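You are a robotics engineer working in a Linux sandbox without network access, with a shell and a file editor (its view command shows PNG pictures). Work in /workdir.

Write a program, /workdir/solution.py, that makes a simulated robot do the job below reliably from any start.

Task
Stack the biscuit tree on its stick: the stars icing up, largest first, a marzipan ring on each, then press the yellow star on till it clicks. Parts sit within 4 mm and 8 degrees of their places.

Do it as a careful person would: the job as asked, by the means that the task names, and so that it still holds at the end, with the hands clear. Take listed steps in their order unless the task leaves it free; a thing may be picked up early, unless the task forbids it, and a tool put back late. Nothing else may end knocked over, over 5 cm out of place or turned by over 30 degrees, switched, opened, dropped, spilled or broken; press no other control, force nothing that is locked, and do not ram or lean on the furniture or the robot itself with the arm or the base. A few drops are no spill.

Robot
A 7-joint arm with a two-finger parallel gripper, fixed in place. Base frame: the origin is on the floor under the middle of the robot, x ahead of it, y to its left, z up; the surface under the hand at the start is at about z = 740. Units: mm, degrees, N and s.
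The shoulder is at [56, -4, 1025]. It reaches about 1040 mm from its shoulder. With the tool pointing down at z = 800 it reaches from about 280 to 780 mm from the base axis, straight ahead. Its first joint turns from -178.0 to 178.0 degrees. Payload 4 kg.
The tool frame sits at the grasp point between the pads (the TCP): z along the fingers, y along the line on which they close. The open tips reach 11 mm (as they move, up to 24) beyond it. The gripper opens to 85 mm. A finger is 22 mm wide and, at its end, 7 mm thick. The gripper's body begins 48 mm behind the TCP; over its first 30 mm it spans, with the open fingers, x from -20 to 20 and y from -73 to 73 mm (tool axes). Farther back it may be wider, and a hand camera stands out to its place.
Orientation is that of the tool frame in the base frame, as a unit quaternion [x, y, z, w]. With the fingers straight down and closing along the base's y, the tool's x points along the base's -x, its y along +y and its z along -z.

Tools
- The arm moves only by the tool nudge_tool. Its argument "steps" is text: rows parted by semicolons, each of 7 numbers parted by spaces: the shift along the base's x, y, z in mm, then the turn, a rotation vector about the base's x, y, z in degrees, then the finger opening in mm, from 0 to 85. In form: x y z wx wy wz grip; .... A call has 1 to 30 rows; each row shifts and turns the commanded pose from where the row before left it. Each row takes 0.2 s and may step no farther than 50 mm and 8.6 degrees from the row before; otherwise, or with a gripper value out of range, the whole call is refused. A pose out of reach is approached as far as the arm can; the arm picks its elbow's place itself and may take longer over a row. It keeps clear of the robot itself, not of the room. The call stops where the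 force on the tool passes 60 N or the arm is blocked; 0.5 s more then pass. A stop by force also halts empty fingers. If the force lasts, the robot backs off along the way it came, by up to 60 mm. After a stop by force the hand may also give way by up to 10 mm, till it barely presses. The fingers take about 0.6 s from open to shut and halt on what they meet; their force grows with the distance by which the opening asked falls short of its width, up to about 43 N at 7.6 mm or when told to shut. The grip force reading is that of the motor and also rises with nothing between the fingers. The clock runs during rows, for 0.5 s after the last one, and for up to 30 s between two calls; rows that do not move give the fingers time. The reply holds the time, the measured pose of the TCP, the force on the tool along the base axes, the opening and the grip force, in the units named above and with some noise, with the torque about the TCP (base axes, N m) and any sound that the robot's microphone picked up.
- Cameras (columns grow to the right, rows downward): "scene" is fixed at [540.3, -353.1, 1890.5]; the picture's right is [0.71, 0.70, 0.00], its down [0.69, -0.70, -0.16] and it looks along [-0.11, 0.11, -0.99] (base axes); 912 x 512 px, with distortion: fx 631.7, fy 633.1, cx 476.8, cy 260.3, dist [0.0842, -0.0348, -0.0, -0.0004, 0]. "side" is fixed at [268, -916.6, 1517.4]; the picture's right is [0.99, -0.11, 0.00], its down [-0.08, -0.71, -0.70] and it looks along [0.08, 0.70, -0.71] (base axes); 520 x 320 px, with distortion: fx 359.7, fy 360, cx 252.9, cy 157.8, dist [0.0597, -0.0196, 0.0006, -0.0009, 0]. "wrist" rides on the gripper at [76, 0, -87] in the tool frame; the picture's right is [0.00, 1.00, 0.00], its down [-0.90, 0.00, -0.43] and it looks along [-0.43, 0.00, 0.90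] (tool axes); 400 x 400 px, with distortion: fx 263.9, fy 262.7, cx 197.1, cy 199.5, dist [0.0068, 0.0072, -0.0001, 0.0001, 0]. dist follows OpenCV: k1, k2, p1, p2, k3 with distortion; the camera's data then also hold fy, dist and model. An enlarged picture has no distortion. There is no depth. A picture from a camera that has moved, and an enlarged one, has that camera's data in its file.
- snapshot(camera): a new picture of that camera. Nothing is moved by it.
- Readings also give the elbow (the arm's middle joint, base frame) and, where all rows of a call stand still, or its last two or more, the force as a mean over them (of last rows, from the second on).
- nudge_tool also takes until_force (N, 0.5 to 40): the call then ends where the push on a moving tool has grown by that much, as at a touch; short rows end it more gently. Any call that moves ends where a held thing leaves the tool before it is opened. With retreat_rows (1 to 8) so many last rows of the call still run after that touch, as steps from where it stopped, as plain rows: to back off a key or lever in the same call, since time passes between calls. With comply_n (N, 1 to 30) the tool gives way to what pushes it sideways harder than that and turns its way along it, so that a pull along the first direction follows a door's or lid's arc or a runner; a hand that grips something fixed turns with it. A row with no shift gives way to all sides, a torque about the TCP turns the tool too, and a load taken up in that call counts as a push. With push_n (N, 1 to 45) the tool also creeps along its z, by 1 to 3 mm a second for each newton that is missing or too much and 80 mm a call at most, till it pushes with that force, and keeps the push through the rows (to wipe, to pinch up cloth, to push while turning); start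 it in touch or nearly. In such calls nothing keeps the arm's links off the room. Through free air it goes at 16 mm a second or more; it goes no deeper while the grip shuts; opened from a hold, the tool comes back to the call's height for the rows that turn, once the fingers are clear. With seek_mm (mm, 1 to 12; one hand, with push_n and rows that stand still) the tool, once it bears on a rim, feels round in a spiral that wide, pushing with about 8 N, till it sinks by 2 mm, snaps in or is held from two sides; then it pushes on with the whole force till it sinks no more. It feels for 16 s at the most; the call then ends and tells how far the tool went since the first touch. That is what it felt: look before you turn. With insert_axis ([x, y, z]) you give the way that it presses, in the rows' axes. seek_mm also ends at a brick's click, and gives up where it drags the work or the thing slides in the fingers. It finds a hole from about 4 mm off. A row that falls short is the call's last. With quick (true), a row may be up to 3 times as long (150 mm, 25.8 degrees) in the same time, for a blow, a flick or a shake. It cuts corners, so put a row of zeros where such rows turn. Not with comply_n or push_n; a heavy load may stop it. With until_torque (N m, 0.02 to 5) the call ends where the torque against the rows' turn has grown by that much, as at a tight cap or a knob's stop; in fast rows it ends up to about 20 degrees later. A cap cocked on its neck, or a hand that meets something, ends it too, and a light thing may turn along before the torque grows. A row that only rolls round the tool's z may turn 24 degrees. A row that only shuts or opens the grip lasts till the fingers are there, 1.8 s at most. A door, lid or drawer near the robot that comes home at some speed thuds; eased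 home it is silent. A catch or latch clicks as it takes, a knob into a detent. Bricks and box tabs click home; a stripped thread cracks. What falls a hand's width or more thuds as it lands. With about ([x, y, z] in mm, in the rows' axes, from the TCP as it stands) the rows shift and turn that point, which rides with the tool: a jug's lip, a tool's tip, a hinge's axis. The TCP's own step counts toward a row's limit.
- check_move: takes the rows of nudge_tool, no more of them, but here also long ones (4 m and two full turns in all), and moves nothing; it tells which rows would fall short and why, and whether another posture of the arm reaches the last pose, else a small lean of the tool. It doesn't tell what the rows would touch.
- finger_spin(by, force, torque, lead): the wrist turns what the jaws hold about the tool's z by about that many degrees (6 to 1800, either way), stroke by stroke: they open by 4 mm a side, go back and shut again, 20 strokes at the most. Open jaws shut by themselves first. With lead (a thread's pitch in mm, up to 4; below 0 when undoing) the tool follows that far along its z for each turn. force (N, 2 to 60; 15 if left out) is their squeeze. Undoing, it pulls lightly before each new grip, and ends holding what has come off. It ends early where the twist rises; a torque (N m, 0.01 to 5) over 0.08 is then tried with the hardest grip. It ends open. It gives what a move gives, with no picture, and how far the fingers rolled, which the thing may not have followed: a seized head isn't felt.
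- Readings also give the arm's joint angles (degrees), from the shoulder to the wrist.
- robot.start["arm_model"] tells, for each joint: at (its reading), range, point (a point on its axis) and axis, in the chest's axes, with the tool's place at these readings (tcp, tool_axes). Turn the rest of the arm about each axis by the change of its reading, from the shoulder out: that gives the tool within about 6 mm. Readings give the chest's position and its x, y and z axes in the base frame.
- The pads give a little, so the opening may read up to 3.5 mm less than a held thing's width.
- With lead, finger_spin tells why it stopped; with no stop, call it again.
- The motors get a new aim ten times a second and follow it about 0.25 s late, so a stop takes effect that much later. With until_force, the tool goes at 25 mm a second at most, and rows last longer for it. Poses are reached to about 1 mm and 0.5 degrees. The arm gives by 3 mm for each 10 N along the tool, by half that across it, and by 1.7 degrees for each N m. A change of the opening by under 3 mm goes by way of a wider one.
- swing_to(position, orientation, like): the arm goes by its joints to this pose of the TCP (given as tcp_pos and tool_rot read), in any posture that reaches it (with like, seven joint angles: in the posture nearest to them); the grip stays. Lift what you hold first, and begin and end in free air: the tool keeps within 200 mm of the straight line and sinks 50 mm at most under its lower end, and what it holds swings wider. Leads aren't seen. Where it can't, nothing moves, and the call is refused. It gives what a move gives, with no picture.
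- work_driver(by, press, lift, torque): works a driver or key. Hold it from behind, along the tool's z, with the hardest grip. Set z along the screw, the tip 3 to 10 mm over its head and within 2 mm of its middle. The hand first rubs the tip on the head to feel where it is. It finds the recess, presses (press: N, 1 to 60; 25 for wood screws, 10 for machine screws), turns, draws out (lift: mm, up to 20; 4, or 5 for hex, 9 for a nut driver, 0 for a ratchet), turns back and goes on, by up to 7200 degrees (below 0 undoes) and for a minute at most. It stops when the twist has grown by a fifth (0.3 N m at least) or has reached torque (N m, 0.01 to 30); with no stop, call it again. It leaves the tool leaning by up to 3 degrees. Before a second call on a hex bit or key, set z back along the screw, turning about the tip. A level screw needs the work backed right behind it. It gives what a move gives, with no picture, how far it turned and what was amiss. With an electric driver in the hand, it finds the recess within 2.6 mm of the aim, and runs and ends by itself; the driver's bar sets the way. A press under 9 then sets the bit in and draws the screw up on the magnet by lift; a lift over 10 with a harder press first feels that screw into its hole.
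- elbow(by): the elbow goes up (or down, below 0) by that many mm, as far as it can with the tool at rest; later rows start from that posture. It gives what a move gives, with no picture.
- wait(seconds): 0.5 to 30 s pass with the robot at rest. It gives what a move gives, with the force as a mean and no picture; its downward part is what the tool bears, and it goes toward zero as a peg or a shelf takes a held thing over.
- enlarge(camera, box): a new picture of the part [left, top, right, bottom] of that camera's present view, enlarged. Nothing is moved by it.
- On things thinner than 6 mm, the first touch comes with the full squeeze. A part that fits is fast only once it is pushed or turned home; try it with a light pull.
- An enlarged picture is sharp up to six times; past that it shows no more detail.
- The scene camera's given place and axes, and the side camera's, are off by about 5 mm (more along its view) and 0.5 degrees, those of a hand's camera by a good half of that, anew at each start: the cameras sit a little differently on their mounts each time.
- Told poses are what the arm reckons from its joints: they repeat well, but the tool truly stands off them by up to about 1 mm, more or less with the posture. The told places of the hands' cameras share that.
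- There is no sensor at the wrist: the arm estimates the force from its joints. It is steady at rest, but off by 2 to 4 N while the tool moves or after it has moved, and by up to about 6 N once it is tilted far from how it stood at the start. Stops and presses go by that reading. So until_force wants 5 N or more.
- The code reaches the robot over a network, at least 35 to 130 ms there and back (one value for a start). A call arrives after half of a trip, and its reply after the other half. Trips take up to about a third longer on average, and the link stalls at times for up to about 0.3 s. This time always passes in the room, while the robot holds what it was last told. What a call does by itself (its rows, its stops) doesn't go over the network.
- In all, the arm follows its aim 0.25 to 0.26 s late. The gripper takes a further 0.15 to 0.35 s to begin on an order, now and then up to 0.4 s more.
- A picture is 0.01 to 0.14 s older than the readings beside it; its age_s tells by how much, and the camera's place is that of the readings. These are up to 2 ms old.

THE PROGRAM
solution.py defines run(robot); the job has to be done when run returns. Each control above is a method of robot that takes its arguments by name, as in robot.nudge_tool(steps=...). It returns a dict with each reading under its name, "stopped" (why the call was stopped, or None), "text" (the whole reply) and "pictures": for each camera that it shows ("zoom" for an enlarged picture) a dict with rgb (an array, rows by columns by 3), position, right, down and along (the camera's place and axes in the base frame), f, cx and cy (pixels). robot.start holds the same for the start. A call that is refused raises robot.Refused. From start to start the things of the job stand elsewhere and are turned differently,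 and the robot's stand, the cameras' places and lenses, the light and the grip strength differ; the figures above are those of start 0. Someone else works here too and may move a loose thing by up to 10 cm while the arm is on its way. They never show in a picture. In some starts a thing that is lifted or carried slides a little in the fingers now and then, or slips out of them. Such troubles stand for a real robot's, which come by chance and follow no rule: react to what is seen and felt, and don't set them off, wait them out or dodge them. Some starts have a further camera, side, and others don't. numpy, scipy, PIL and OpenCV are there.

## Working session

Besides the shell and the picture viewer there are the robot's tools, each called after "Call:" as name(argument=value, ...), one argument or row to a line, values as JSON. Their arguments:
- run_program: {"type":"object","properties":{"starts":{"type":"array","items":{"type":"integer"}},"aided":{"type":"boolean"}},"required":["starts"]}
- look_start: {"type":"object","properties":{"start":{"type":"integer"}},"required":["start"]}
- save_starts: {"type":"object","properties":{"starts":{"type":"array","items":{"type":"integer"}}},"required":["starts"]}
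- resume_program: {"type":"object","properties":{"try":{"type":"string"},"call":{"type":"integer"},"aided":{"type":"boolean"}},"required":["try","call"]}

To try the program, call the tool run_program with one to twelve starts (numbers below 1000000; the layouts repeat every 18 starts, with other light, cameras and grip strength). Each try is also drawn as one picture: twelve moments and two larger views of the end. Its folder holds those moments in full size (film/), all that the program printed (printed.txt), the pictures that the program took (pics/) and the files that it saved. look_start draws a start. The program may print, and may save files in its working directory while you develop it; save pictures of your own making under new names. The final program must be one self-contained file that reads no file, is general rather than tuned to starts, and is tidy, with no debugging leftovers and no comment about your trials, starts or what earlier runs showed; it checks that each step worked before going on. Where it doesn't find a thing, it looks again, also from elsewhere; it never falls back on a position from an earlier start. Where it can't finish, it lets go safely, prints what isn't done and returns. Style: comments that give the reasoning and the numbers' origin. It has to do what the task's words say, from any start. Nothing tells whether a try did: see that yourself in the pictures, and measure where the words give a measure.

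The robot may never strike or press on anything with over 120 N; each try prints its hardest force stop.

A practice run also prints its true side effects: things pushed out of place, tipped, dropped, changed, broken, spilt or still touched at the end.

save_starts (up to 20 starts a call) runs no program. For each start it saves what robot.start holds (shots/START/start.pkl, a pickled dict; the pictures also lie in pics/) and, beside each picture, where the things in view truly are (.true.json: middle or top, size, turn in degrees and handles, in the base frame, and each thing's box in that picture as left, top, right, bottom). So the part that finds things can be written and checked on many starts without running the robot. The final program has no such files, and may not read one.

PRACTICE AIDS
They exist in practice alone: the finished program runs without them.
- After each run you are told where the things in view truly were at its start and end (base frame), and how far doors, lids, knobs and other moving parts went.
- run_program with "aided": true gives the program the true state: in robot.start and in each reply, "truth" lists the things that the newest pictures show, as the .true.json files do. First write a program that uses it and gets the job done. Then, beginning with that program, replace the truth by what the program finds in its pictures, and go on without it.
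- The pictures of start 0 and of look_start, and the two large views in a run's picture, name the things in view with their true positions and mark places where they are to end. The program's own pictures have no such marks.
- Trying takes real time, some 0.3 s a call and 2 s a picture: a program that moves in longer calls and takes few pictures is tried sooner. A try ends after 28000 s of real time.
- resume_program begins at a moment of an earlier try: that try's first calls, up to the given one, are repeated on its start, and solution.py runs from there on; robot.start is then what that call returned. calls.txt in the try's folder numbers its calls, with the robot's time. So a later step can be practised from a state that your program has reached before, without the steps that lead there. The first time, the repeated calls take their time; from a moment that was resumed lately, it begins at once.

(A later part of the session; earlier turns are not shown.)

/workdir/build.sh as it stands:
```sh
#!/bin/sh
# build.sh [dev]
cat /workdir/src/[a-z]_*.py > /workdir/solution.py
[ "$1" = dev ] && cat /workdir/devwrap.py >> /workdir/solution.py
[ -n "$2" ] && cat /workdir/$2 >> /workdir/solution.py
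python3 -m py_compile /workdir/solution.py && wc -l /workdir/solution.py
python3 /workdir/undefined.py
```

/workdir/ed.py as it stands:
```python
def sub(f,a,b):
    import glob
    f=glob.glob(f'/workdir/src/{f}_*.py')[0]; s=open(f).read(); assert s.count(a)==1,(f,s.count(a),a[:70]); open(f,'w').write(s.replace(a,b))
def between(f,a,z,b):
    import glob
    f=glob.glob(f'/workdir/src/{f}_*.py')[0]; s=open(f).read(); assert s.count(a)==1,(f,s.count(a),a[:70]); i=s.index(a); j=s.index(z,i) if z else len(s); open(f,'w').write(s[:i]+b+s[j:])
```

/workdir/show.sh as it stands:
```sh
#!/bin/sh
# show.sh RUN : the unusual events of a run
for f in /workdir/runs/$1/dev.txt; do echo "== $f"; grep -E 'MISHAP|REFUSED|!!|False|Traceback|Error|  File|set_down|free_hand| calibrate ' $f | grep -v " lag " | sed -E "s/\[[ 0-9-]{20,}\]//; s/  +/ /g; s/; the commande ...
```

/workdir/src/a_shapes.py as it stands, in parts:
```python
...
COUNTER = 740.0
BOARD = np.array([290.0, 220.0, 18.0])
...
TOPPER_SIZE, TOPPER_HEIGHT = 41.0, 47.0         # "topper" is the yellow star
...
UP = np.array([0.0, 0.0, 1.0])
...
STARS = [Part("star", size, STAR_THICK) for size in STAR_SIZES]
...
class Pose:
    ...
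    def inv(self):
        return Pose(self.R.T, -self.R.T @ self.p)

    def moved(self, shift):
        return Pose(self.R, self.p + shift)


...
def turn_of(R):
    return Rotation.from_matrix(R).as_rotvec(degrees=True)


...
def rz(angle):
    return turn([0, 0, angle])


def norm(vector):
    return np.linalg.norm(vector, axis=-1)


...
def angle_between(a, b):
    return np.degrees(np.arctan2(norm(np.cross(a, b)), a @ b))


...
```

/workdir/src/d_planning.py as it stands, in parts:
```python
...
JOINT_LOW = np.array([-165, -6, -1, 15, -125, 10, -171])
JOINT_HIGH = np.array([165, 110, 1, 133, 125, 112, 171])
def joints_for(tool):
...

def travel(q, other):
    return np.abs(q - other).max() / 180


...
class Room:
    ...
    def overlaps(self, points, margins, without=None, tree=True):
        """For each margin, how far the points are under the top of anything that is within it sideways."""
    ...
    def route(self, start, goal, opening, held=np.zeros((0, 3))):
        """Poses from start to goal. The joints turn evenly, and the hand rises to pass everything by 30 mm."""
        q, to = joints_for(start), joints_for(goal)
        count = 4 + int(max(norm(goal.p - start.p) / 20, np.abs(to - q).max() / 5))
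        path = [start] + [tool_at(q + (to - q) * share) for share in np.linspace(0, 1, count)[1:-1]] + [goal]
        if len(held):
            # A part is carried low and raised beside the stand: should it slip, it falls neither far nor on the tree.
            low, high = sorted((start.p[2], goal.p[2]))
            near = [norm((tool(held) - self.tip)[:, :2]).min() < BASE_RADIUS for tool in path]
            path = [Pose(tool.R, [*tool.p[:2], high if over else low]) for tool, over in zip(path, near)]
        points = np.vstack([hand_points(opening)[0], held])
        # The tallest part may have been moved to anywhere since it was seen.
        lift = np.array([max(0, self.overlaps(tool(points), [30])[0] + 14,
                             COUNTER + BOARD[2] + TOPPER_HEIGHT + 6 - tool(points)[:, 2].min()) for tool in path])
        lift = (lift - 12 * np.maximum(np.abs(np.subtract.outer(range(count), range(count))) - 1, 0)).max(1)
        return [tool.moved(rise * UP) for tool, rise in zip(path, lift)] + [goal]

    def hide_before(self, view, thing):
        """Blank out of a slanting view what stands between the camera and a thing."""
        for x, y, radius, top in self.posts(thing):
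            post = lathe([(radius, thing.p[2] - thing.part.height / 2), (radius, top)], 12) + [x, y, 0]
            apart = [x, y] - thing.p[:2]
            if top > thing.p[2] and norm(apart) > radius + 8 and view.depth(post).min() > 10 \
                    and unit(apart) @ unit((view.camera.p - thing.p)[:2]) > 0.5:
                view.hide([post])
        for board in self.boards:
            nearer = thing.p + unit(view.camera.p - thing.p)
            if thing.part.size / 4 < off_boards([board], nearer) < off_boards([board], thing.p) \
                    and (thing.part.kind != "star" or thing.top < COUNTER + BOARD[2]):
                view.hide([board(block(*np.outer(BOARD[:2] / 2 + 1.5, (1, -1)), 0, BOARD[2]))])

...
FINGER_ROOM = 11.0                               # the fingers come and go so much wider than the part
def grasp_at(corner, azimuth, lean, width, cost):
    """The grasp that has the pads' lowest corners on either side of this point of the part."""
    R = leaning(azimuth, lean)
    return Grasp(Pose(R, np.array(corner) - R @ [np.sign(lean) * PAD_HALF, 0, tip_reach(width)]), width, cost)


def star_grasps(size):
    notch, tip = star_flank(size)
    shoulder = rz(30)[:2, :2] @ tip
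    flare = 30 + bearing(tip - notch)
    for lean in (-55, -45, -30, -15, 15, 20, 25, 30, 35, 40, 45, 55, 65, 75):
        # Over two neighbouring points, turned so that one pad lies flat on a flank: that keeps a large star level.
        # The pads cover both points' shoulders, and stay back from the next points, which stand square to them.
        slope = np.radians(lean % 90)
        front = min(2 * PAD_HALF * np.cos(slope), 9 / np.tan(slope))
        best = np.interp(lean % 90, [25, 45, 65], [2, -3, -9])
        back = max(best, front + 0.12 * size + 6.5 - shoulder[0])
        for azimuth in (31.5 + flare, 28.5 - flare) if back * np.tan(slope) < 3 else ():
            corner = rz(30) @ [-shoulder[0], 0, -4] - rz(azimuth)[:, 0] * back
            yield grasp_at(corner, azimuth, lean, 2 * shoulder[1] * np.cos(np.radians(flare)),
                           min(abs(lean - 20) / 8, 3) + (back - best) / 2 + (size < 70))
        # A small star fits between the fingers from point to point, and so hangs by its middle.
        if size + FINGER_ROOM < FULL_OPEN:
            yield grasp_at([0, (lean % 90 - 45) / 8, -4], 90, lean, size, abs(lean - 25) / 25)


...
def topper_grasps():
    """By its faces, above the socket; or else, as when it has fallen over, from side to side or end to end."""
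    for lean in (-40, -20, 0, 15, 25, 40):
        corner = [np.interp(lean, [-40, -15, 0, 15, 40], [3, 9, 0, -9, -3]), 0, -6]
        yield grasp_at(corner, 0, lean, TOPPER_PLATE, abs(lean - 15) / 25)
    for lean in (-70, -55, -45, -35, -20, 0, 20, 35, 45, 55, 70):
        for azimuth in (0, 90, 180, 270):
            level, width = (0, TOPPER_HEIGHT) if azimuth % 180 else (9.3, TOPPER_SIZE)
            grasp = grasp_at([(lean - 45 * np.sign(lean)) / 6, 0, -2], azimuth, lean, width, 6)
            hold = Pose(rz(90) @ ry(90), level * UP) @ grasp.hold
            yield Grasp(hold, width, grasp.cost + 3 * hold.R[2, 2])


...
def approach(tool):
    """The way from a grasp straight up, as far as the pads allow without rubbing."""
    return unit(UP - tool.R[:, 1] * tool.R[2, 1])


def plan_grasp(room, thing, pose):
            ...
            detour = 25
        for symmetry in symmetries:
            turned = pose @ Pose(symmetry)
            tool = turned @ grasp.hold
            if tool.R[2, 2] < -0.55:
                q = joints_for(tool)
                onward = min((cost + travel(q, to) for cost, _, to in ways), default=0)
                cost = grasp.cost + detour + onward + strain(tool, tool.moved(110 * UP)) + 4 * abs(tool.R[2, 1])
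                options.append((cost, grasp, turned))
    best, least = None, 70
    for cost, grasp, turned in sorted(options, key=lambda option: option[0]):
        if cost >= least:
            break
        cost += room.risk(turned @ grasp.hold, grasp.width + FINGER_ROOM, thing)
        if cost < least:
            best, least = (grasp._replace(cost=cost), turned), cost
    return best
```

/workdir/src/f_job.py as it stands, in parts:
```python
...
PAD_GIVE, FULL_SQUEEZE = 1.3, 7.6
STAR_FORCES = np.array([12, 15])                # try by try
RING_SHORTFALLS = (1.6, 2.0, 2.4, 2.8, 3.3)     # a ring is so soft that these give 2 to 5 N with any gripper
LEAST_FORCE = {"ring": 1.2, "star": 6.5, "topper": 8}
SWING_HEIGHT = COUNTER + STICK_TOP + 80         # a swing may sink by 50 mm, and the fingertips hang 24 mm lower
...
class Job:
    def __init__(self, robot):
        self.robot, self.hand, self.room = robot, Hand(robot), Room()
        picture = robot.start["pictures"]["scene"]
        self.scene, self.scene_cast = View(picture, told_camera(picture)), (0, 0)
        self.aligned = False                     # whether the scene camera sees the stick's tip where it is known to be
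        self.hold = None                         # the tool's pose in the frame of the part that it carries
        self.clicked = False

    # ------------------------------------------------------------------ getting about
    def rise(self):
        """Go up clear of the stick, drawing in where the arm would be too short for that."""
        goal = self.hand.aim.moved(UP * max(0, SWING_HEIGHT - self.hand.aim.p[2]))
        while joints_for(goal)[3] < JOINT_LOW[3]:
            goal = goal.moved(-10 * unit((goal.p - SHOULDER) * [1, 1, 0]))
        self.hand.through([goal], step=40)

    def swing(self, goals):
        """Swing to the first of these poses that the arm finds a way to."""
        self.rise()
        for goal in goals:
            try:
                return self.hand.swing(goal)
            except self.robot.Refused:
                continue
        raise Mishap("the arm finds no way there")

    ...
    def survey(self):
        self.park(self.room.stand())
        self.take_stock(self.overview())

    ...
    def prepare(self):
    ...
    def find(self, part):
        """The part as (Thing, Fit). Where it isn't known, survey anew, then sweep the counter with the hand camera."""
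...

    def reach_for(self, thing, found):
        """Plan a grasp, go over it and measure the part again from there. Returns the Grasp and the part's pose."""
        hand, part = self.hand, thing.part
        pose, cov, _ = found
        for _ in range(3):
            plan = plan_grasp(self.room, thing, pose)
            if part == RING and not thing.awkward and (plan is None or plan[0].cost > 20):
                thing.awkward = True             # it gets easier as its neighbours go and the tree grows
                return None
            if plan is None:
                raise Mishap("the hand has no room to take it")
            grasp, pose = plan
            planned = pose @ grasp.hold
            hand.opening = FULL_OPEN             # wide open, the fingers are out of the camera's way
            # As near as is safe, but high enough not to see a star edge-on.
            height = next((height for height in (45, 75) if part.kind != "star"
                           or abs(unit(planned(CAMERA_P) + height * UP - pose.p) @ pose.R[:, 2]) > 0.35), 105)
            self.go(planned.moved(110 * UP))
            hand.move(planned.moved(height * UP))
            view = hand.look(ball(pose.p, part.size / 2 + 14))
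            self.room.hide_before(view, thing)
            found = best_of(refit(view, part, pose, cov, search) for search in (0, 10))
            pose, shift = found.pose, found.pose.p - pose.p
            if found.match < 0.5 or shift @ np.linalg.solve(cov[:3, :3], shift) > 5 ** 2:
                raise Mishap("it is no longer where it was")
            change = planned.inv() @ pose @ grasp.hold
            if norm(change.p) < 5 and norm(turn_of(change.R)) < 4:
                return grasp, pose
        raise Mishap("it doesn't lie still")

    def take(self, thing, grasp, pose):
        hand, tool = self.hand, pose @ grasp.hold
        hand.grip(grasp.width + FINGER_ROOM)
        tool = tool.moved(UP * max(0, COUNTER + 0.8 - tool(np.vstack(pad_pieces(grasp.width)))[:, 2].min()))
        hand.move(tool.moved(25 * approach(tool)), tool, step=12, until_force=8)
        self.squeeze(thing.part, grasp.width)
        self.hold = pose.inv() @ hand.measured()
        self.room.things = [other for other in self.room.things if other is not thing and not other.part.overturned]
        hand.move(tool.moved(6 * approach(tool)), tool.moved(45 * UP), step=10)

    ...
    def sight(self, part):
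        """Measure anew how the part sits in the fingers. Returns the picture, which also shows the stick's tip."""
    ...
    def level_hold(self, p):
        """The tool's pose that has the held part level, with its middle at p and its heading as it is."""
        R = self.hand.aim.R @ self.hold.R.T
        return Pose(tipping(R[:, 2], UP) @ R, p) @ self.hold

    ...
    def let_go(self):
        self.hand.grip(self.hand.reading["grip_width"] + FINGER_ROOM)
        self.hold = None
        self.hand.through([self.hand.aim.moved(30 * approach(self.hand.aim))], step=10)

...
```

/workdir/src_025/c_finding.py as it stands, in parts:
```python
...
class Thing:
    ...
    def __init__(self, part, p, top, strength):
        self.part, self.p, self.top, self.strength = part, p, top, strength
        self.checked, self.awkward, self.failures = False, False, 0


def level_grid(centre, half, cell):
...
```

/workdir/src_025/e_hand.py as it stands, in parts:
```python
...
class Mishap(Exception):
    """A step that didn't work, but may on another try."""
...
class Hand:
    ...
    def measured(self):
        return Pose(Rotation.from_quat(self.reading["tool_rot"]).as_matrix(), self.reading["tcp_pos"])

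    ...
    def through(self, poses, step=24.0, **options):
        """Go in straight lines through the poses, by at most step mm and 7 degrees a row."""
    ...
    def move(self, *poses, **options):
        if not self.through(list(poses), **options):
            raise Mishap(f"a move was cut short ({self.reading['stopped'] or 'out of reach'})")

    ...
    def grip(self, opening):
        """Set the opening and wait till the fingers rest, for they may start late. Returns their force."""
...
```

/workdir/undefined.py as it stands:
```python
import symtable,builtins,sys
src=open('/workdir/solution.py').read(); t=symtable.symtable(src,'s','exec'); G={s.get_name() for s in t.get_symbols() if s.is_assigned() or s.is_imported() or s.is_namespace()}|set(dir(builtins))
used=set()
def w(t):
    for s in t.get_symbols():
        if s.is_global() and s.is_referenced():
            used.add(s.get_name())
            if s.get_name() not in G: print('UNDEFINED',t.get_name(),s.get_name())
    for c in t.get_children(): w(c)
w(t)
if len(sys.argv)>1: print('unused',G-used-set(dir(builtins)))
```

```bash
cd /workdir && cat > e30.py <<'E'
from ed import *
# 1 topper grasps
sub('d','''            grasp = grasp_at([(lean - 45 * np.sign(lean)) / 6, 0, -2], azimuth, lean, width, 6)''',
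'''            grasp = grasp_at(rz(azimuth) @ [(lean - 45 * np.sign(lean)) / 6, 0, -2], azimuth, lean, width, 9)''')
# 5 two-point filter
sub('d','back * np.tan(slope) < 3 else','back * np.tan(slope) < 1.6 else')
# 2 vary the grasp
sub('c','''        self.checked, self.awkward, self.failures = False, False, 0
''','''        self.checked, self.awkward, self.failures = False, False, 0
        self.tried = []                          # how the tool was turned each time that it went for the thing
''')
sub('d','''                options.append((cost, grasp, turned))
    best, least''','''                cost += 6 * sum(norm(turn_of(tool.R @ R.T)) < 20 for R in thing.tried)
                options.append((cost, grasp, turned))
    best, least''')
sub('f','''        hand, tool = self.hand, pose @ grasp.hold
        hand.grip(grasp.width + FINGER_ROOM)
''','''        hand, tool = self.hand, pose @ grasp.hold
        thing.tried.append(tool.R)
        hand.grip(grasp.width + FINGER_ROOM)
''')
# 3 route
sub('d','''def travel(q, other):''','''def drawn_in(tool):
    """The pose, brought nearer to the base where the arm is too short or its wrist can't bend enough for it."""
    for _ in range(30):
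        q = joints_for(tool)
        if q[3] > JOINT_LOW[3] and (q[5] < JOINT_HIGH[5] or q[3] > 60):
            break
        tool = tool.moved(rz(q[0]) @ [-8, 0, 0])
    return tool


def travel(q, other):''')
between('d','''        # The tallest part may have been moved''','''    def hide_before''','''        apart = np.maximum(np.abs(np.subtract.outer(range(count), range(count))) - 1, 0)
        for _ in range(3):
            # The tallest part may have been moved to anywhere since it was seen.
            lift = np.array([max(self.overlaps(tool(points), [30])[0] + 14,
                                 COUNTER + BOARD[2] + TOPPER_HEIGHT + 6 - tool(points)[:, 2].min()) for tool in path])
            heights = (np.where(lift > 0, lift + [tool.p[2] for tool in path], 0) - 15 * apart).max(1)
            raised = [tool.moved(max(0, z - tool.p[2]) * UP) for tool, z in zip(path, heights)]
            path = [drawn_in(tool) for tool in raised]
            if path == raised:
                break
        return path + [goal]

''')
between('f','''        goal = self.hand.aim.moved(UP * max(0, SWING_HEIGHT''','''    def swing(self''','''        self.hand.through([drawn_in(self.hand.aim.moved(UP * max(0, SWING_HEIGHT - self.hand.aim.p[2])))], step=40)

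''')
sub('f','''"""Go up clear of the stick, drawing in where the arm would be too short for that."""''','''"""Go up clear of the stick."""''')
E
python3 e30.py && ./build.sh dev; ./show.sh '026_start11' 200 | grep -vE "free_hand|add False|calibrate|sees_seated" | head -20; ./show.sh '026_start14' 200 | grep -vE "free_hand|add False|calibrate|sees_seated" | head;  ./show.sh '026_start7' 200 | grep -vE "free_hand|add False|calibrate|sees_seated" | head
```

```text
1805 /workdir/solution.py
== /workdir/runs/026_start11/dev.txt
 86 #49 MISHAP sight it can't be made out in the fingers | 21_sight_0 green n10 m0.11 p[ 573.3 -159.5 943.8] d[-10.8 -10. 6. ] tilt67.6 ERR[-11.7 1.5 1.8] t61
 86 #49 MISHAP over_tip it can't be made out in the fingers | 21_sight_0 green n10 m0.11 p[ 573.3 -159.5 943.8] d[-10.8 -10. 6. ] tilt67.6 ERR[-11.7 1.5 1.8] t61
 98 #54 set_down None
 159 #81 set_down None
 214 #104 set_down None
 240 #121 MISHAP over_tip it is held so that it can't go down the stick | 39_follow_stand_0 red n1 m0.81 p[ 578.9 -183.2 739.8] d[ 0. -0. -0.] tilt0.0 ERR[-0.1 -0.2 -0.2] t0
 259 #128 set_down None
 914 #607 MISHAP take the fingers didn't close on it properly | 196_reach_for_14 pale yellow n2 m0.74 p[ 360.4 -416. 781.4] d[ 0. -0. 0.1] tilt0.2 ERR[-0.6 0. 0.4] t0
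 937 #624 MISHAP take the fingers didn't close on it properly | 199_reach_for_14 pale yellow n2 m0.75 p[ 360.4 -415.8 781.4] d[-0.1 0.2 0.1] tilt0.1 ERR[-0.6 0.2 0.4] t0
 972 #642 MISHAP take the fingers didn't close on it properly | 202_reach_for_14 pale yellow n2 m0.78 p[ 360.2 -415.8 781.5] d[-0.2 -0.6 0.2] tilt0.2 ERR[-0.8 0.2 0.5] t0
 1005 #660 MISHAP take the fingers didn't close on it properly | 205_reach_for_14 pale yellow n2 m0.77 p[ 360.1 -415.6 781.3] d[ 0.2 -0.5 0. ] tilt0.2 ERR[-0.9 0.4 0.3] t0
 1050 #685 MISHAP take the fingers didn't close on it properly | 213_reach_for_14 pale yellow n2 m0.74 p[ 359.5 -416.1 781.4] d[-0. 0.1 0.1] tilt0.1 ERR[-0.5 -0.1 0.4] t0
 1085 #706 MISHAP take the fingers didn't close on it properly | 218_reach_for_14 pale yellow n2 m0.74 p[ 359.7 -416.2 781.3] d[ 0.4 -0. -0. ] tilt0.2 ERR[-0.3 -0.2 0.3] t0
 1219 #745 MISHAP take the fingers didn't close on it properly | 234_reach_for_14 pale yellow n2 m0.78 p[ 359.5 -416.1 781.5] d[-0.3 -0.7 0.2] tilt0.2 ERR[-0.5 -0.1 0.5] t0
 1272 #771 MISHAP take the fingers didn't close on it properly | 241_reach_for_14 pale yellow n2 m0.77 p[ 359.4 -416. 781.4] d[ 0.1 -0.7 0.1] tilt0.2 ERR[-0.6 -0. 0.4] t0
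 1443 #835 MISHAP take the fingers didn't close on it properly | 271_reach_for_14 pale yellow n2 m0.78 p[ 359. -416.1 781.4] d[-0.1 -0.6 0.1] tilt0.1 ERR[-1. -0.1 0.4] t0
 1468 #852 MISHAP take the fingers didn't close on it properly | 274_reach_for_14 pale yellow n2 m0.74 p[ 359.4 -416.6 781.3] d[ 0.3 -0.2 0. ] tilt0.2 ERR[-0.6 -0.6 0.3] t0
 1502 #870 MISHAP take the fingers didn't close on it properly | 277_reach_for_14 pale yellow n2 m0.77 p[ 359.1 -416.3 781.5] d[-0.2 -0.6 0.2] tilt0.1 ERR[-0.9 -0.3 0.5] t0
 1533 #888 MISHAP take the fingers didn't close on it properly | 280_reach_for_14 pale yellow n2 m0.78 p[ 359.2 -416.4 781.3] d[ 0.3 -0.7 0. ] tilt0.2 ERR[-0.8 -0.4 0.3] t0
== /workdir/runs/026_start14/dev.txt
 81 #47 . nudge [657.8, -356.1, 899.1] F [-0.8, -1.6, 0.0] g 54.1 0.1 !! stopped in row 9: the held thing left the tool
 83 #47 MISHAP over_tip a move was cut short (stopped in row 9: the held thing left the tool) | 20_follow_stand_0 red n1 m0.56 p[ 568.7 -274.3 739.7] d[-0.5 -0.6 -0. ] tilt0.0 ERR[-0.3 -1.3 -0.3] t0
 791 #551 . nudge [574.0, -270.7, 959.7] F [1.1, -0.9, 2.7] g 8.7 44.5 !! heard: snap
== /workdir/runs/026_start7/dev.txt
 92 #50 . nudge [686.4, -113.2, 890.9] F [-0.3, -2.0, 1.1] g 53.2 0.1 !! stopped in row 14: the held thing left the tool
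 96 #50 MISHAP over_tip a move was cut short (stopped in row 14: the held thing left the tool) | 22_follow_stand_0 red n1 m0.76 p[ 562.7 -199.1 739.6] d[-0.2 -0.1 -0. ] tilt0.0 ERR[ 0.7 0.9 -0.4] t0
 429 #295 . nudge [720.5, 95.6, 839.8] F [-0.6, -0.8, -0.7] g 38.0 0.0 !! stopped in row 5: the held thing left the tool
 432 #295 MISHAP take a move was cut short (stopped in row 5: the held thing left the tool) | 106_reach_for_6 green n2 m0.88 p[735.8 111.4 760.2] d[-0.2 0.2 0.3] tilt27.1 ERR[-0.2 1.4 -0.8] t27
 870 #584 set_down None
 913 #610 . nudge [565.9, -196.9, 958.4] F [-3.3, -0.7, 3.2] g 8.8 32.7 !! heard: snap
```

```bash
cd /workdir && grep -n "drawn_in\|tried\|STAR_FORCES\|def holds" src/*.py && grep -v " lag " runs/026_start11/dev.txt | sed -n 34,150p | grep -vE "   \. " | cut -c1-190
```

```text
src/c_finding.py:10:        self.tried = []                          # how the tool was turned each time that it went for the thing
src/c_finding.py:120:    # Beside the wooden rim of a board it is hard to find by colour, so it is also tried where it should be.
src/d_planning.py:36:def drawn_in(tool):
src/d_planning.py:160:            path = [drawn_in(tool) for tool in raised]
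src/d_planning.py:358:                cost += 6 * sum(norm(turn_of(tool.R @ R.T)) < 20 for R in thing.tried)
src/e_hand.py:72:    def holds(self):
src/f_job.py:7:STAR_FORCES = np.array([12, 15])                # try by try
src/f_job.py:30:        self.hand.through([drawn_in(self.hand.aim.moved(UP * max(0, SWING_HEIGHT - self.hand.aim.p[2])))], step=40)
src/f_job.py:244:        shortfalls = {"ring": RING_SHORTFALLS, "star": PAD_GIVE + FULL_SQUEEZE * STAR_FORCES / hand.strength, "topper": [9]}
src/f_job.py:283:        thing.tried.append(tool.R)
src/f_job.py:457:        hand, room, tried = self.hand, self.room, []
src/f_job.py:462:                     for side in range(0, 360, 20) if all(abs(wrap(side - other)) > 70 for other in tried)}
src/f_job.py:463:            tried.append(min(goals, key=lambda side: strain(goals[side]) + room.risk(goals[side], FULL_OPEN)
src/f_job.py:465:            self.go(goals[tried[-1]])
   66 #37 plan star 108 cost 0.4 lean 20 width 57 q[ 7. 51.  0. 87. 16. 58. 31.]
   73 #40 reach_for 19_reach_for_0 green n2 m0.99 p[487.4 -39.9 744.9] d[-0.2 -0.1 -0. ] tilt0.1 ERR[-0.6  0.1 -0.1] t0
   81 #46 take 19_reach_for_0 green n2 m0.99 p[487.4 -39.9 744.9] d[-0.2 -0.1 -0. ] tilt0.1 ERR[-0.6  0.1 -0.1] t0
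   81 #47 follow_stand [ 578.9 -183.2  927.8] 20_follow_stand_0 red n1 m0.75 p[ 578.9 -183.2  739.8] d[-0.1  0.  -0. ] tilt0.0 ERR[-0.1 -0.2 -0.2] t0
   86 #49 MISHAP sight it can't be made out in the fingers | 21_sight_0 green n10 m0.11 p[ 573.3 -159.5  943.8] d[-10.8 -10.    6. ] tilt67.6 ERR[-11.7   1.5   1.8] t61
   86 #49 MISHAP over_tip it can't be made out in the fingers | 21_sight_0 green n10 m0.11 p[ 573.3 -159.5  943.8] d[-10.8 -10.    6. ] tilt67.6 ERR[-11.7   1.5   1.8] t61
   86 #49 PRINT the 108 mm star: it can't be made out in the fingers
   98 #54 set_down None
   98 #54 free_hand False
   98 #54 add False
  103 #57 inspect 22_inspect_0 red n1 m0.73 p[ 578.8 -183.8  739.8] d[-0.2 -0.6 -0. ] tilt0.0 ERR[-0.2 -0.8 -0.2] t0
  105 #60 inspect 24_inspect_0 green n6 m0.96 p[ 212.3 -393.4  753.5] d[0.2 0.2 8.6] tilt11.9 ERR[ 0.3  0.6 -1.5] t12
  112 #62 take_stock 2 boards 53 clutter s58[779 140]1.0 s78[871 -56]1.0 s48[ 441 -148]1.0 s98[ 212 -393]1.0 s88[ 500 -398]1.0 s68[ 295 -464]1.0 t41[ 356 -413]1.0 r24[ 413 -483]0.9 r24[ 180 
  120 #65 inspect 27_inspect_0 wood n5 m0.97 p[ 437.2 -271.8  763.8] d[-2.  -0.3  0.9] tilt1.7 ERR[-141.8  -88.8 -163.2] t0
  120 #65 plan star 108 cost 7.0 lean -55 width 57 q[  -8.   56.    0.  112.   81.   56. -164.]
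  135 #69 reach_for 28_reach_for_0 wood n2 m0.98 p[ 436.9 -270.8  763.1] d[-0.3  1.   0.2] tilt0.9 ERR[-142.1  -87.8 -163.9] t0
  143 #75 take 28_reach_for_0 wood n2 m0.98 p[ 436.9 -270.8  763.1] d[-0.3  1.   0.2] tilt0.9 ERR[-142.1  -87.8 -163.9] t0
  159 #81 set_down None
  159 #81 add False
  165 #84 inspect 29_inspect_0 red n1 m0.74 p[ 578.8 -184.   739.8] d[-0.1 -0.8 -0. ] tilt0.0 ERR[-0.2 -1.  -0.2] t0
  172 #86 take_stock 2 boards 53 clutter s58[779 140]1.0 s78[871 -56]1.0 s48[ 441 -148]1.0 s98[ 212 -393]1.0 s88[ 500 -398]1.0 s68[ 280 -475]1.0 t41[ 356 -411]1.0 r24[ 413 -483]0.9 r24[ 178 
  180 #89 inspect 32_inspect_0 wood n5 m0.94 p[ 312.4 -346.7  762.7] d[-0.8  0.2 -0.2] tilt0.5 ERR[-266.6 -163.7 -164.3] t0
  180 #89 plan star 108 cost 6.0 lean 55 width 57 q[-96.  56.   0. 111. -62.  60. -14.]
  188 #92 reach_for 33_reach_for_0 wood n2 m0.67 p[ 312.8 -346.6  763.1] d[0.5 0.1 0.2] tilt0.1 ERR[-266.2 -163.6 -163.9] t0
  197 #98 take 33_reach_for_0 wood n2 m0.67 p[ 312.8 -346.6  763.1] d[0.5 0.1 0.2] tilt0.1 ERR[-266.2 -163.6 -163.9] t0
  214 #104 set_down None
  214 #104 add False
  220 #108 inspect 35_inspect_0 green n3 m0.97 p[ 398.3 -318.9  762.6] d[ 0.1  0.2 -2.3] tilt1.1 ERR[-0.7  1.1 -0.4] t0
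  220 #108 plan star 108 cost 0.3 lean 20 width 57 q[-59.  49.   0.  87. -20.  56. -44.]
  226 #111 reach_for 36_reach_for_0 green n2 m0.81 p[ 398.7 -318.8  762.9] d[ 0.4  0.1 -0. ] tilt0.1 ERR[-0.3  1.2 -0.1] t0
  234 #117 take 36_reach_for_0 green n2 m0.81 p[ 398.7 -318.8  762.9] d[ 0.4  0.1 -0. ] tilt0.1 ERR[-0.3  1.2 -0.1] t0
  234 #118 follow_stand [ 578.9 -183.2  927.8] 37_follow_stand_0 red n1 m0.78 p[ 578.8 -183.2  739.8] d[-0.1 -0.  -0. ] tilt0.0 ERR[-0.2 -0.2 -0.2] t0
  240 #120 sight 38_sight_0 green n10 m0.51 p[ 566.9 -202.7  948.4] d[-0.7 -5.   4.3] tilt51.1 ERR[-0.1  0.3  0.4] t51
  240 #121 follow_stand [ 578.9 -183.2  927.8] 39_follow_stand_0 red n1 m0.81 p[ 578.9 -183.2  739.8] d[ 0. -0. -0.] tilt0.0 ERR[-0.1 -0.2 -0.2] t0
  240 #121 MISHAP over_tip it is held so that it can't go down the stick | 39_follow_stand_0 red n1 m0.81 p[ 578.9 -183.2  739.8] d[ 0. -0. -0.] tilt0.0 ERR[-0.1 -0.2 -0.2] t0
  240 #121 PRINT the 108 mm star: it is held so that it can't go down the stick
  259 #128 set_down None
  259 #128 free_hand False
  259 #128 add False
  266 #132 inspect 41_inspect_0 green n3 m0.97 p[ 358.6 -302.3  762.3] d[-0.1 -0.1 -0.6] tilt1.0 ERR[-0.4 -0.3 -0.7] t0
  266 #132 plan star 108 cost 0.4 lean 20 width 57 q[-29.  46.   0.  96.  19.  53.  37.]
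  273 #135 reach_for 42_reach_for_0 green n2 m0.83 p[ 358.3 -302.5  762.8] d[-0.3 -0.2 -0.1] tilt0.1 ERR[-0.7 -0.5 -0.2] t0
```

```bash
cd /workdir && ls -t | head -70 | tr '\n' ' '; echo; grep -l -i "notch" *.py | tr '\n' ' '; cat x5.py; ls runs | head -30 | tr '\n' ' '
```

```text
__pycache__ solution.py e30.py sf.py runs src_025 t26.py t25.py x7.py t24.py devwrap.py x6.py t23.py t22.py t21.py t20.py t19.py tr.py x5.py x4.py t18.py t14.py t13.py t12.py t11.py sl.py x3.py rg.py show.sh ctx.sh st.py src_014 e3.py x2.py e2.py x1.py state3.py t17.py e1.py ed.py t16.py t15.py build.sh undefined.py NOTES.md dev.py src t10.py t7.py t6.py t9.py t8.py exp_grip.py t5.py v t4.py t3.py t2.py mont.py lib0.py t1.py shots pics start0 
e1.py exp_grip.py solution.py t8.py 
def _run(R):
    j=Job(R); h=j.hand; j.prepare(); out=open('g.txt','w')
    for k,part in enumerate(STARS):
        try:
            thing,found=j.find(part)
            if k in (1,4): thing.part=part._replace(overturned=True)
            grasp,pose=j.reach_for(thing,found)
            thing.part=part
            tool=pose@grasp.hold; w=grasp.width; h.grip(w+11); h.move(tool.moved(25*approach(tool)),tool,step=12)
        except Mishap as e: print(e,file=out); continue
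        o=[]
        for s in (2,3,4,5,5,6,6,7,7,8,8,9,10,11,12):
            h.opening=w-s; h.follow([h.aim]); a=h.reading; h.follow([h.aim]); r=h.reading
            if 'crash' in a['text']+r['text']: o.append('%d:CRASH'%s); break
            o.append('%d:%.1f/%.0f'%(s,w-r['grip_width'],r['grasp_force']))
            h.opening=w+11; h.follow([h.aim])
        print(part.size,'w%.0f'%w,'lean %.0f'%(angle_between(-UP,grasp.hold.R[:,2])*-np.sign(grasp.hold.R[2,0])),'tilt %.0f'%angle_between(UP,pose.R[:,2]),' '.join(o),file=out,flush=True)
        h.grip(w+11); h.through([tool.moved(45*UP)])
002_start0 003_start0 004_start0 005_start12 006_start12 007_start0 007_start12 007_start7 008_start12 009_start12 010_start12 011_start1 011_start12 011_start2 011_start3 012_start3 013_start3 014_start1 014_start3 014_start4 014_start5 014_start6 014_start7 015_start1 016_start1 016_start5 016_start6 016_start8 017_start1 018_start1 
```

```bash
cd /workdir; grep -n -i notch exp_grip.py; for r in 002_start0 003_start0 004_start0; do echo $r; head -40 runs/$r/printed.txt | cut -c1-200; done
```

```text
88:        test(98,-10,'notch',10,10,68,3)
89:        test(98,-10,'notch',15,10,68,3)
90:        test(98,-10,'notch',20,9,68,3)
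91:        test(98,-10,'notch',24,8,67,3)
92:        test(98,-10,'notch',28,6,66,3)
94:        test(108,30,'notch',18,9,73,3)
95:        test(108,30,'notch',22,9,73,4)
002_start0
[{'name': 'tree stand', 'centre': [581.0, -171.0, 834.0], 'size': [140.0, 140.0, 187.0], 'yaw': -133.0, 'tilt': 0, 'foot_top_z': [740.0, 927.0]}, {'name': 'star biscuit', 'centre': [693.0, 188.0, 759.
3.88 times; it has an f, cx and cy of its own
{'position': array([ 268. , -916.6, 1517.4]), 'right': array([ 0.9937, -0.1119,  0.    ]), 'down': array([-0.0795, -0.7065, -0.7032]), 'along': array([ 0.0787,  0.6988, -0.711 ]), 'f': 1395.9, 'cx': -
dict_keys(['stopped', 'text', '3.88 times; it has an f, cx and cy of its own', 'truth', 'pictures'])
go [ 400. -400. 1000.] 85 -> 3.0 [407.8, -369.6, 1003.3] [ 0.11 -0.11 -0.23] [-0.6, 1.4, 0.1] 85.2 0.1 None []
time: 3.0
tcp_pos: [407.8, -369.6, 1003.3]
tool_rot: [0.002, 1.0, 0.001, 0.001]
force: [-0.6, 1.4, 0.1]
moment: [-0.19, -0.11, 0.14]
grip_width: 85.2
grasp_force: 0.1
joint angles: [-77.4, 71.8, -114.5, 74.4, 77.2, 117.5, 175.6]
elbow: [133.1, -391.7, 1162.0]
out of reach, approached as far as the arm can: row 10 (row 10: joint 6, 7 at its end (1 is at the shoulder); short by 31.0 mm and 0.0 degrees)
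joints allow a turn about the tool's z of: [360.0, 0.0]
chest position: [-0.0, -0.2, 1024.7]
chest axes: [[1.0, 0.0, 0.0], [0.0, 1.0, 0.0], [0.0, 0.0, 1.0]]
go [ 400. -400. 1000.] 85 -> 6.1 [407.6, -369.6, 1003.7] [-0.16  0.49 -0.32] [-0.2, 2.4, 0.0] 85.2 0.1 None []
would fall short: row 1 (row 1: joint 4 at its end (1 is at the shoulder); short by 380.0 mm and 0.0 degrees; no clear posture reaches the last pose from here)
{'stopped': None, 'text': 'would fall short: row 2 (row 2: joint 4 at its end (1 is at the shoulder); short by 380.0 mm and 0.0 degrees; no clear posture reaches the last pose from here)', 'would fall
go [ 680. -420. 1150.] 85 -> 9.8 [687.4, -390.0, 1153.8] [ 0.44 -0.12  0.09] [1.5, 2.7, 0.7] 85.2 0.1 None []
go [ 680. -420. 1150.] 24 -> 11.5 [687.4, -389.8, 1153.4] [ 0.45 -0.3  -0.31] [-1.3, 0.6, 1.3] 24.4 0.1 None []
go [ 680. -420. 1150.] 85 -> 15.2 [687.4, -390.0, 1153.3] [-0.01 -0.33 -0.23] [1.6, 2.1, 3.0] 84.8 0.0 None []
go [ 680. -420. 1150.] 85 -> 16.1 [687.4, -390.0, 1153.3] [-0.01 -0.33 -0.08] [1.6, 2.0, 2.9] 84.8 0.0 None []
go [ 680. -420. 1150.] 60 -> 17.4 [687.4, -390.0, 1153.3] [-0.01 -0.33 -0.08] [1.9, 1.8, 2.7] 60.0 0.1 None []
go [ 680. -420. 1150.] 40 -> 18.7 [687.4, -390.0, 1153.3] [ 0.07 -0.35 -0.16] [1.6, 1.4, 2.7] 40.0 0.0 None []
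go [ 680. -420. 1150.] 24 -> 20.1 [687.4, -390.0, 1153.3] [-0.01 -0.33 -0.08] [1.6, 1.1, 3.0] 24.0 0.1 None []
go [ 680. -420. 1150.] 0 -> 21.4 [687.4, -390.0, 1153.3] [-0.01 -0.33 -0.08] [1.6, 1.0, 2.8] 0.0 34.3 None []
go [ 560. -171. 1000.] 85 -> 24.0 [566.5, -141.2, 1004.0] [-0.21 -0.38 -0.53] [1.8, 1.3, 0.7] 84.8 0.1 None []
go [ 560. -171.  945.] 85 -> 25.0 [567.6, -141.0, 948.4] [-0.05 -0.27 -0.25] [-3.3, 1.6, 0.5] 84.8 0.1 None []
taken
{'position': array([ 458.4, -140.3,  984.1]), 'right': array([ 4.1e-03,  1.0e+00, -6.0e-04]), 'down': array([ 0.5627, -0.0017,  0.8267]), 'along': array([ 0.8267, -0.0037, -0.5627]), 'f': 752.3, 'cx':
go [ 560. -171. 1000.] 85 -> 26.1 [567.3, -140.2, 1003.8] [-0.05 -0.27 -0.25] [-0.9, 2.7, 2.7] 84.8 0.1 None []
go [ 600. -330. 1000.] 85 -> 27.6 [608.2, -299.5, 1002.9] [ 0.13 -0.04 -0.08] [-0.5, 1.7, -0.2] 84.8 0.0 None []
go [ 595. -459.  850.] 85 -> 29.3 [603.1, -428.3, 853.1] [-0.11  0.03 -0.13] [0.5, -0.2, -0.1] 84.8 0.0 None []
go [ 600. -310.  850.] 85 -> 31.9 [608.1, -278.9, 853.7] [ 0.04 -0.33 -0.26] [-2.6, 1.7, 0.5] 84.8 0.1 None []
go [ 610. -300.  810.] 85 -> 32.9 [618.1, -269.0, 813.5] [ 0.14 -0.31 -0.24] [-1.3, 1.5, 0.3] 84.8 0.1 None []
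003_start0
go [ 500.  -20. 1100.] 85 -> 1.3 [500.1, -19.9, 1100.2] [0. 0. 0.] [-0.7, 0.4, -0.4] 85.2 0.1 None [-44.  45. -94.  74.  46. 104. 142.] ["joints allow a turn about the tool's z of: [360.0, -40.0]"]
swing [ 375.4 -329.4  989. ] [-49.   9.   0. 114.  -7.  32.  14.] -> 8.4 [375.6, -329.5, 988.9] [-50.6, 8.7, -2.0, 114.4, -6.3, 32.4, 13.5] None
swing [ 552.5 -163.1 1029. ] [-19.  14.   0. 100.  -3.  42.   6.] -> 10.8 [552.9, -163.1, 1029.3] [-19.5, 13.7, 0.0, 99.4, -2.7, 42.0, 6.3] None
Traceback (most recent call last):
  File "solution.py", line 72, in run
    swing(a,p,R); ws('cal%d'%i); wz(S,15,'tip%d'%i)
    ~~~~~^^^^^^^
  File "solution.py", line 50, in swing
    L=a.last=a.r.swing_to(position=[float(x) for x in p],orientation=Rot.from_matrix(R).as_quat().tolist(),like=[float(x) for x in q])
                                                                                                                                   ^
TypeError: 'NoneType' object is not iterable
004_start0
go [ 500.  -20. 1100.] 85 -> 1.3 [500.1, -19.9, 1100.2] [0. 0. 0.] [-0.7, 0.4, -0.4] 85.2 0.1 None [-44.  45. -94.  74.  46. 104. 142.] []
swing [ 375.4 -329.4  989. ] [-49.   9.   0. 114.  -7.  32.  14.] -> 8.4 [375.6, -329.5, 988.9] [-50.6, 8.7, -2.0, 114.4, -6.3, 32.4, 13.5] None
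swing [ 552.5 -163.1 1029. ] [-19.  14.   0. 100.  -3.  42.   6.] -> 10.8 [552.5, -163.0, 1029.1] [-19.9, 13.7, -0.5, 99.5, -2.3, 41.9, 5.5] None
swing [ 605.7 -177.4 1029.6] [-18.  30.   0.  70.  -1.  70.   3.] -> 13.2 [605.1, -177.2, 1029.8] [-18.1, 29.7, 0.7, 70.6, -1.1, 69.5, 4.1] None
swing [ 564.6 -265.2 1008.2] [-33.  41.   0.  54.  -9.  89. -67.] -> 17.6 [564.2, -265.3, 1008.1] [-32.0, 40.7, 2.1, 54.9, -10.6, 88.4, -65.7] None
swing [ 424.9 -228.1  985. ] [-56.  14.   0. 114. -45.  52. -76.] -> 21.1 [424.7, -227.9, 984.8] [-56.0, 14.2, 0.0, 114.2, -45.3, 51.9, -75.0] None
swing [474.  -43.8 985. ] [ 17.  10.   0. 120.  47.  46.  80.] -> 29.8 [474.1, -44.2, 984.8] [15.5, 9.7, -1.4, 120.0, 47.6, 45.7, 80.3] None
swing [ 613.5  -81.1 1008.2] [-3. 38.  0. 59. 10. 85. 72.] -> 33.4 [613.7, -81.5, 1008.1] [-3.2, 38.4, -0.2, 59.3, 9.9, 85.3, 71.9] None
swing [ 572.9 -439.7  984. ] [-41.  36.   0.  73.   0.  46.  -0.] -> 37.9 [573.1, -440.1, 984.0] [-40.4, 36.0, 0.6, 72.6, -0.7, 46.4, 0.8] None
swing [ 566.5 -466.1 1000. ] [ -53.   48.    0.   47.  -24.   76. -109.] -> 44.3 [566.2, -466.5, 999.6] [-52.6, 48.1, 0.7, 46.6, -24.1, 76.3, -108.9] None
go [ 566.5 -466.1  800.6] 58 -> 46.0 [566.7, -466.0, 800.2] [ 0.02 -0.02  0.24] [-2.1, 1.4, -1.5] 58.0 0.1 None [-53.  58.  -1.  63. -28.  52. -96.] []
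go [ 566.5 -466.1  765.6] 58 -> 47.4 [566.9, -466.5, 765.1] [ 0.02 -0.02  0.24] [-1.1, 1.0, 1.1] 58.0 0.0 None [-54.  62.  -2.  64. -29.  49. -95.] []
go [ 566.2 -465.7  766.1] 58 -> 48.2 [566.6, -466.3, 765.4] [-0.1   0.08  0.22] [0.5, -0.2, 0.1] 58.0 0.0 None [-54.  61.  -2.  64. -29.  48. -94.] []
go [ 566.1 -465.5  766.3] 58 -> 48.9 [566.5, -466.3, 765.7] [-0.19  0.07  0.08] [0.8, -0.3, -0.3] 58.0 0.1 None [-54.  61.  -3.  64. -28.  48. -95.] []
go [ 566.1 -465.5  766.3] 46 -> 50.0 [565.7, -465.4, 765.3] [-0.19  0.07  0.08] [-1.3, 1.0, 0.6] 46.4 1.3 None [-54.  61.  -3.  64. -28.  48. -95.] ['mean force: [-0.2, 0.88, 0.51]']
go [ 566.1 -465.5  766.3] 43 -> 51.4 [566.1, -465.7, 766.8] [-0.2  -0.04  0.19] [-1.1, 1.7, 3.3] 45.1 6.4 None [-54.  61.  -3.  64. -28.  48. -95.] ['mean force: [-1.22, 1.51, 1.48]']
go [ 566.1 -465.5  766.3] 42 -> 52.4 [566.0, -465.7, 766.8] [-0.19 -0.16  0.19] [-1.2, 1.6, 3.9] 45.1 11.7 None [-54.  61.  -3.  64. -28.  48. -95.] ['mean force: [-1.2, 1.61, 3.77]']
go [ 566.1 -465.5  766.3] 41 -> 53.6 [566.0, -465.7, 766.8] [-0.19 -0.16  0.19] [-1.2, 1.5, 3.8] 45.1 15.7 None [-54.  61.  -3.  64. -28.  48. -95.] ['mean force: [-1.21, 1.56, 3.81]']
go [ 566.5 -466.1  825.6] 41 -> 55.1 [567.1, -465.8, 807.5] [-0.31 -0.31  0.28] [0.2, 1.4, 1.1] 40.0 0.1 stopped in row 4: the held thing left the tool; the commanded pose is now the measured one [-54
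go [ 566.5 -466.1  980. ] 41 -> 56.5 [566.0, -465.1, 962.0] [-0.21  0.07  0.19] [0.6, 3.3, -0.7] 40.0 0.1 None [ -52.   48.    2.   52.  -26.   70. -106.] []
go [ 552.7 -178.6  960.6] 41 -> 58.9 [552.1, -178.3, 943.2] [-0.3  -0.45 -0.13] [-0.6, 2.9, 2.2] 40.0 0.0 None [ -32.   24.   -2.  103.  -28.   38. -115.] []
go [ 552.7 -178.6  932.6] 41 -> 61.1 [552.9, -178.0, 914.4] [-0.19 -0.43 -0.1 ] [0.1, 2.8, 2.7] 40.0 0.1 None [ -34.   26.   -4.  105.  -29.   33. -113.] []
go [ 552.7 -178.6  786.6] 41 -> 67.4 [552.7, -178.3, 785.1] [-0.19 -0.43 -0.1 ] [0.4, 3.3, 2.1] 40.0 0.2 stopped in row 15: the force on the tool changed by as much as was asked; the commanded pose no
go [ 552.7 -178.3  785.1] 56 -> 68.7 [552.8, -178.1, 785.1] [-0.23 -0.33  0.01] [0.4, 3.0, -0.2] 55.9 0.1 None [-41.  42. -16. 111. -38.  12. -98.] ['mean force: [0.48, 3.01, 0.03]']
go [ 532.3 -183.8  830.4] 56 -> 69.6 [531.4, -183.7, 830.0] [-0.21 -0.44  0.01] [-1.0, 3.0, 0.3] 55.9 0.1 None [-41.  35. -12. 113. -37.  18. -99.] []
go [ 532.3 -183.8 1000. ] 56 -> 71.3 [531.5, -183.7, 999.8] [-0.3  -0.45 -0.13] [-1.5, 1.2, -2.1] 55.9 0.0 None [ -32.   18.    1.  100.  -26.   47. -118.] []
swing [ 546.3 -119.6  975. ] [-14.  29.   0.  81.  -0.  70.  -0.] -> 78.0 [546.2, -120.0, 975.3] [-14.3, 29.2, -0.4, 80.8, 0.1, 70.0, 0.0] None
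swing [ 472.4  -96.1 1000. ] [ 14.  16.   0. 109.  44.  62.  67.] -> 82.2 [472.0, -95.8, 1000.3] [11.2, 16.3, -2.6, 109.5, 44.8, 62.0, 66.5] None
go [472.4 -96.1 801.6] 38 -> 83.8 [472.5, -95.7, 800.9] [-0.13  0.13 -0.1 ] [0.6, 1.3, -1.2] 37.9 0.0 None [ 19.  41.   7. 121.  66.  37.  32.] []
go [472.4 -96.1 766.6] 38 -> 85.2 [472.6, -96.1, 766.4] [0.04 0.05 0.11] [1.0, 0.5, -0.2] 37.9 0.0 None [ 20.  46.   9. 121.  71.  33.  24.] []
go [472.3 -96.2 766.9] 38 -> 86.0 [472.5, -96.2, 766.7] [ 0.11  0.09 -0.07] [1.0, 0.5, -0.2] 38.4 0.0 None [ 20.  46.   9. 121.  71.  33.  24.] []
go [472.2 -96.1 766.8] 38 -> 86.8 [472.6, -96.2, 766.7] [ 0.11  0.09 -0.07] [1.2, 0.7, -0.1] 38.4 0.0 None [ 20.  46.   9. 121.  71.  33.  24.] []
go [472.2 -96.1 766.8] 24 -> 87.8 [472.5, -96.2, 766.6] [ 0.11  0.09 -0.07] [1.4, 0.9, 0.1] 24.0 0.1 None [ 20.  46.   9. 121.  71.  33.  24.] ['mean force: [1.24, 0.85, 0.04]']
go [472.2 -96.1 766.8] 23 -> 89.0 [472.5, -96.2, 766.6] [ 0.11  0.09 -0.07] [1.3, 1.0, 0.2] 23.6 0.6 None [ 20.  46.   9. 121.  71.  33.  24.] ['mean force: [1.27, 0.99, 0.1]']
go [472.2 -96.1 766.8] 22 -> 90.8 [472.6, -96.1, 766.6] [ 0.11  0.09 -0.07] [1.1, 0.8, 0.1] 23.2 3.7 None [ 20.  46.   9. 121.  71.  33.  24.] ['mean force: [1.13, 0.83, 0.12]']
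go [472.2 -96.1 766.8] 21 -> 91.8 [472.6, -96.1, 766.6] [ 0.11  0.09 -0.07] [1.1, 0.6, 0.1] 22.8 6.4 None [ 20.  46.   9. 121.  71.  33.  24.] ['mean force: [1.17, 0.65, 0.04]']
go [472.2 -96.1 766.8] 0 -> 93.5 [472.6, -96.1, 766.8] [ 0.04 -0.   -0.04] [1.0, 0.1, 0.1] 17.6 32.6 None [ 20.  46.   9. 121.  71.  33.  24.] ['mean force: [1.01, 0.26, 0.2]']
go [472.4 -96.1 826.6] 0 -> 95.0 [472.5, -96.8, 826.9] [ 0.04 -0.   -0.04] [2.1, 0.9, -0.6] 17.6 32.9 None [ 17.  37.   5. 120.  62.  40.  37.] []
go [472.4 -96.1 980. ] 0 -> 96.4 [472.5, -96.5, 979.5] [ 0.11  0.09 -0.07] [1.9, 0.8, -0.9] 17.6 33.3 None [ 12.  18.  -1. 111.  46.  59.  64.] []
go [ 577.5 -166.   961.6] 0 -> 97.7 [577.9, -166.2, 960.5] [-0.09  0.28 -0.01] [1.9, 2.1, 0.1] 17.6 33.5 None [ -2.  24.  -0. 107.  54.  38.  86.] []
```

```bash
cd /workdir && cat > e31.py <<'E'
from ed import *
# 6 star force
sub('f','STAR_FORCES = np.array([12, 15])                # try by try','STAR_FORCES = (14, 16)                          # try by try')
sub('f','''        self.clicked = False

''','''        self.surplus = 3.0                       # by how much grips come out harder than asked; at first, assume the most
        self.clicked = False

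''')
between('f','''        shortfalls = {"ring": RING_SHORTFALLS''','''    def reach_for''','''        asked = np.subtract(STAR_FORCES, self.surplus)
        shortfalls = {"ring": RING_SHORTFALLS, "star": PAD_GIVE + FULL_SQUEEZE * asked / hand.strength, "topper": [9]}
        for i, short in enumerate(shortfalls[part.kind]):
            force = hand.grip(width - short)
            if force > LEAST_FORCE[part.kind] and abs(hand.reading["grip_width"] + 1 - width) < 4.5:
                if part.kind != "star":
                    return
                self.surplus = np.clip(force - asked[i], max(self.surplus - 3, -1.5), 7)
                if force > STAR_FORCES[0] - 2 or i:
                    return
            hand.grip(width + FINGER_ROOM)
        raise Mishap("the fingers didn't close on it properly")

''')
E
echo skip; cat > x8.py <<'E'
def _run(R):
    j=Job(R); h=j.hand; j.prepare(); out=open('g.txt','w')
    part=STARS[0]
    for F in (15,12,10,8,6.5,5,12,12):
        try:
            thing,found=j.find(part); thing.tried=[]
            grasp,pose=j.reach_for(thing,found)
            tool=pose@grasp.hold; w=grasp.width; h.grip(w+11); h.move(tool.moved(25*approach(tool)),tool,step=12)
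            f=h.grip(w-PAD_GIVE-FULL_SQUEEZE*F/h.strength); j.hold=pose.inv()@h.measured(); h0=j.hold
            h.move(tool.moved(6*approach(tool)),tool.moved(45*UP),step=10)
            o=[]
            for k in range(3):
                j.sight(part); c=h0@j.hold.inv(); o.append('%.1f/%.1fN'%(angle_between(c.R[:,2],UP),h.reading['grasp_force']))
                if k==2 or angle_between(c.R[:,2],UP)>15: break
                h.move(tool.moved(165*UP),step=24); h.move(tool.moved(45*UP),step=24)
            print(F,'f %.1f'%f,'lean %.0f'%angle_between(-UP,grasp.hold.R[:,2]),*o,file=out,flush=True)
            h.through([j.level_hold(pose.p+20*UP),j.level_hold(pose.p+1*UP)],until_force=8); j.let_go()
        except Mishap as e:
            print(F,e,file=out,flush=True); j.let_go(); j.survey()
E
./build.sh dev x8.py
```

```text
skip
1824 /workdir/solution.py
```

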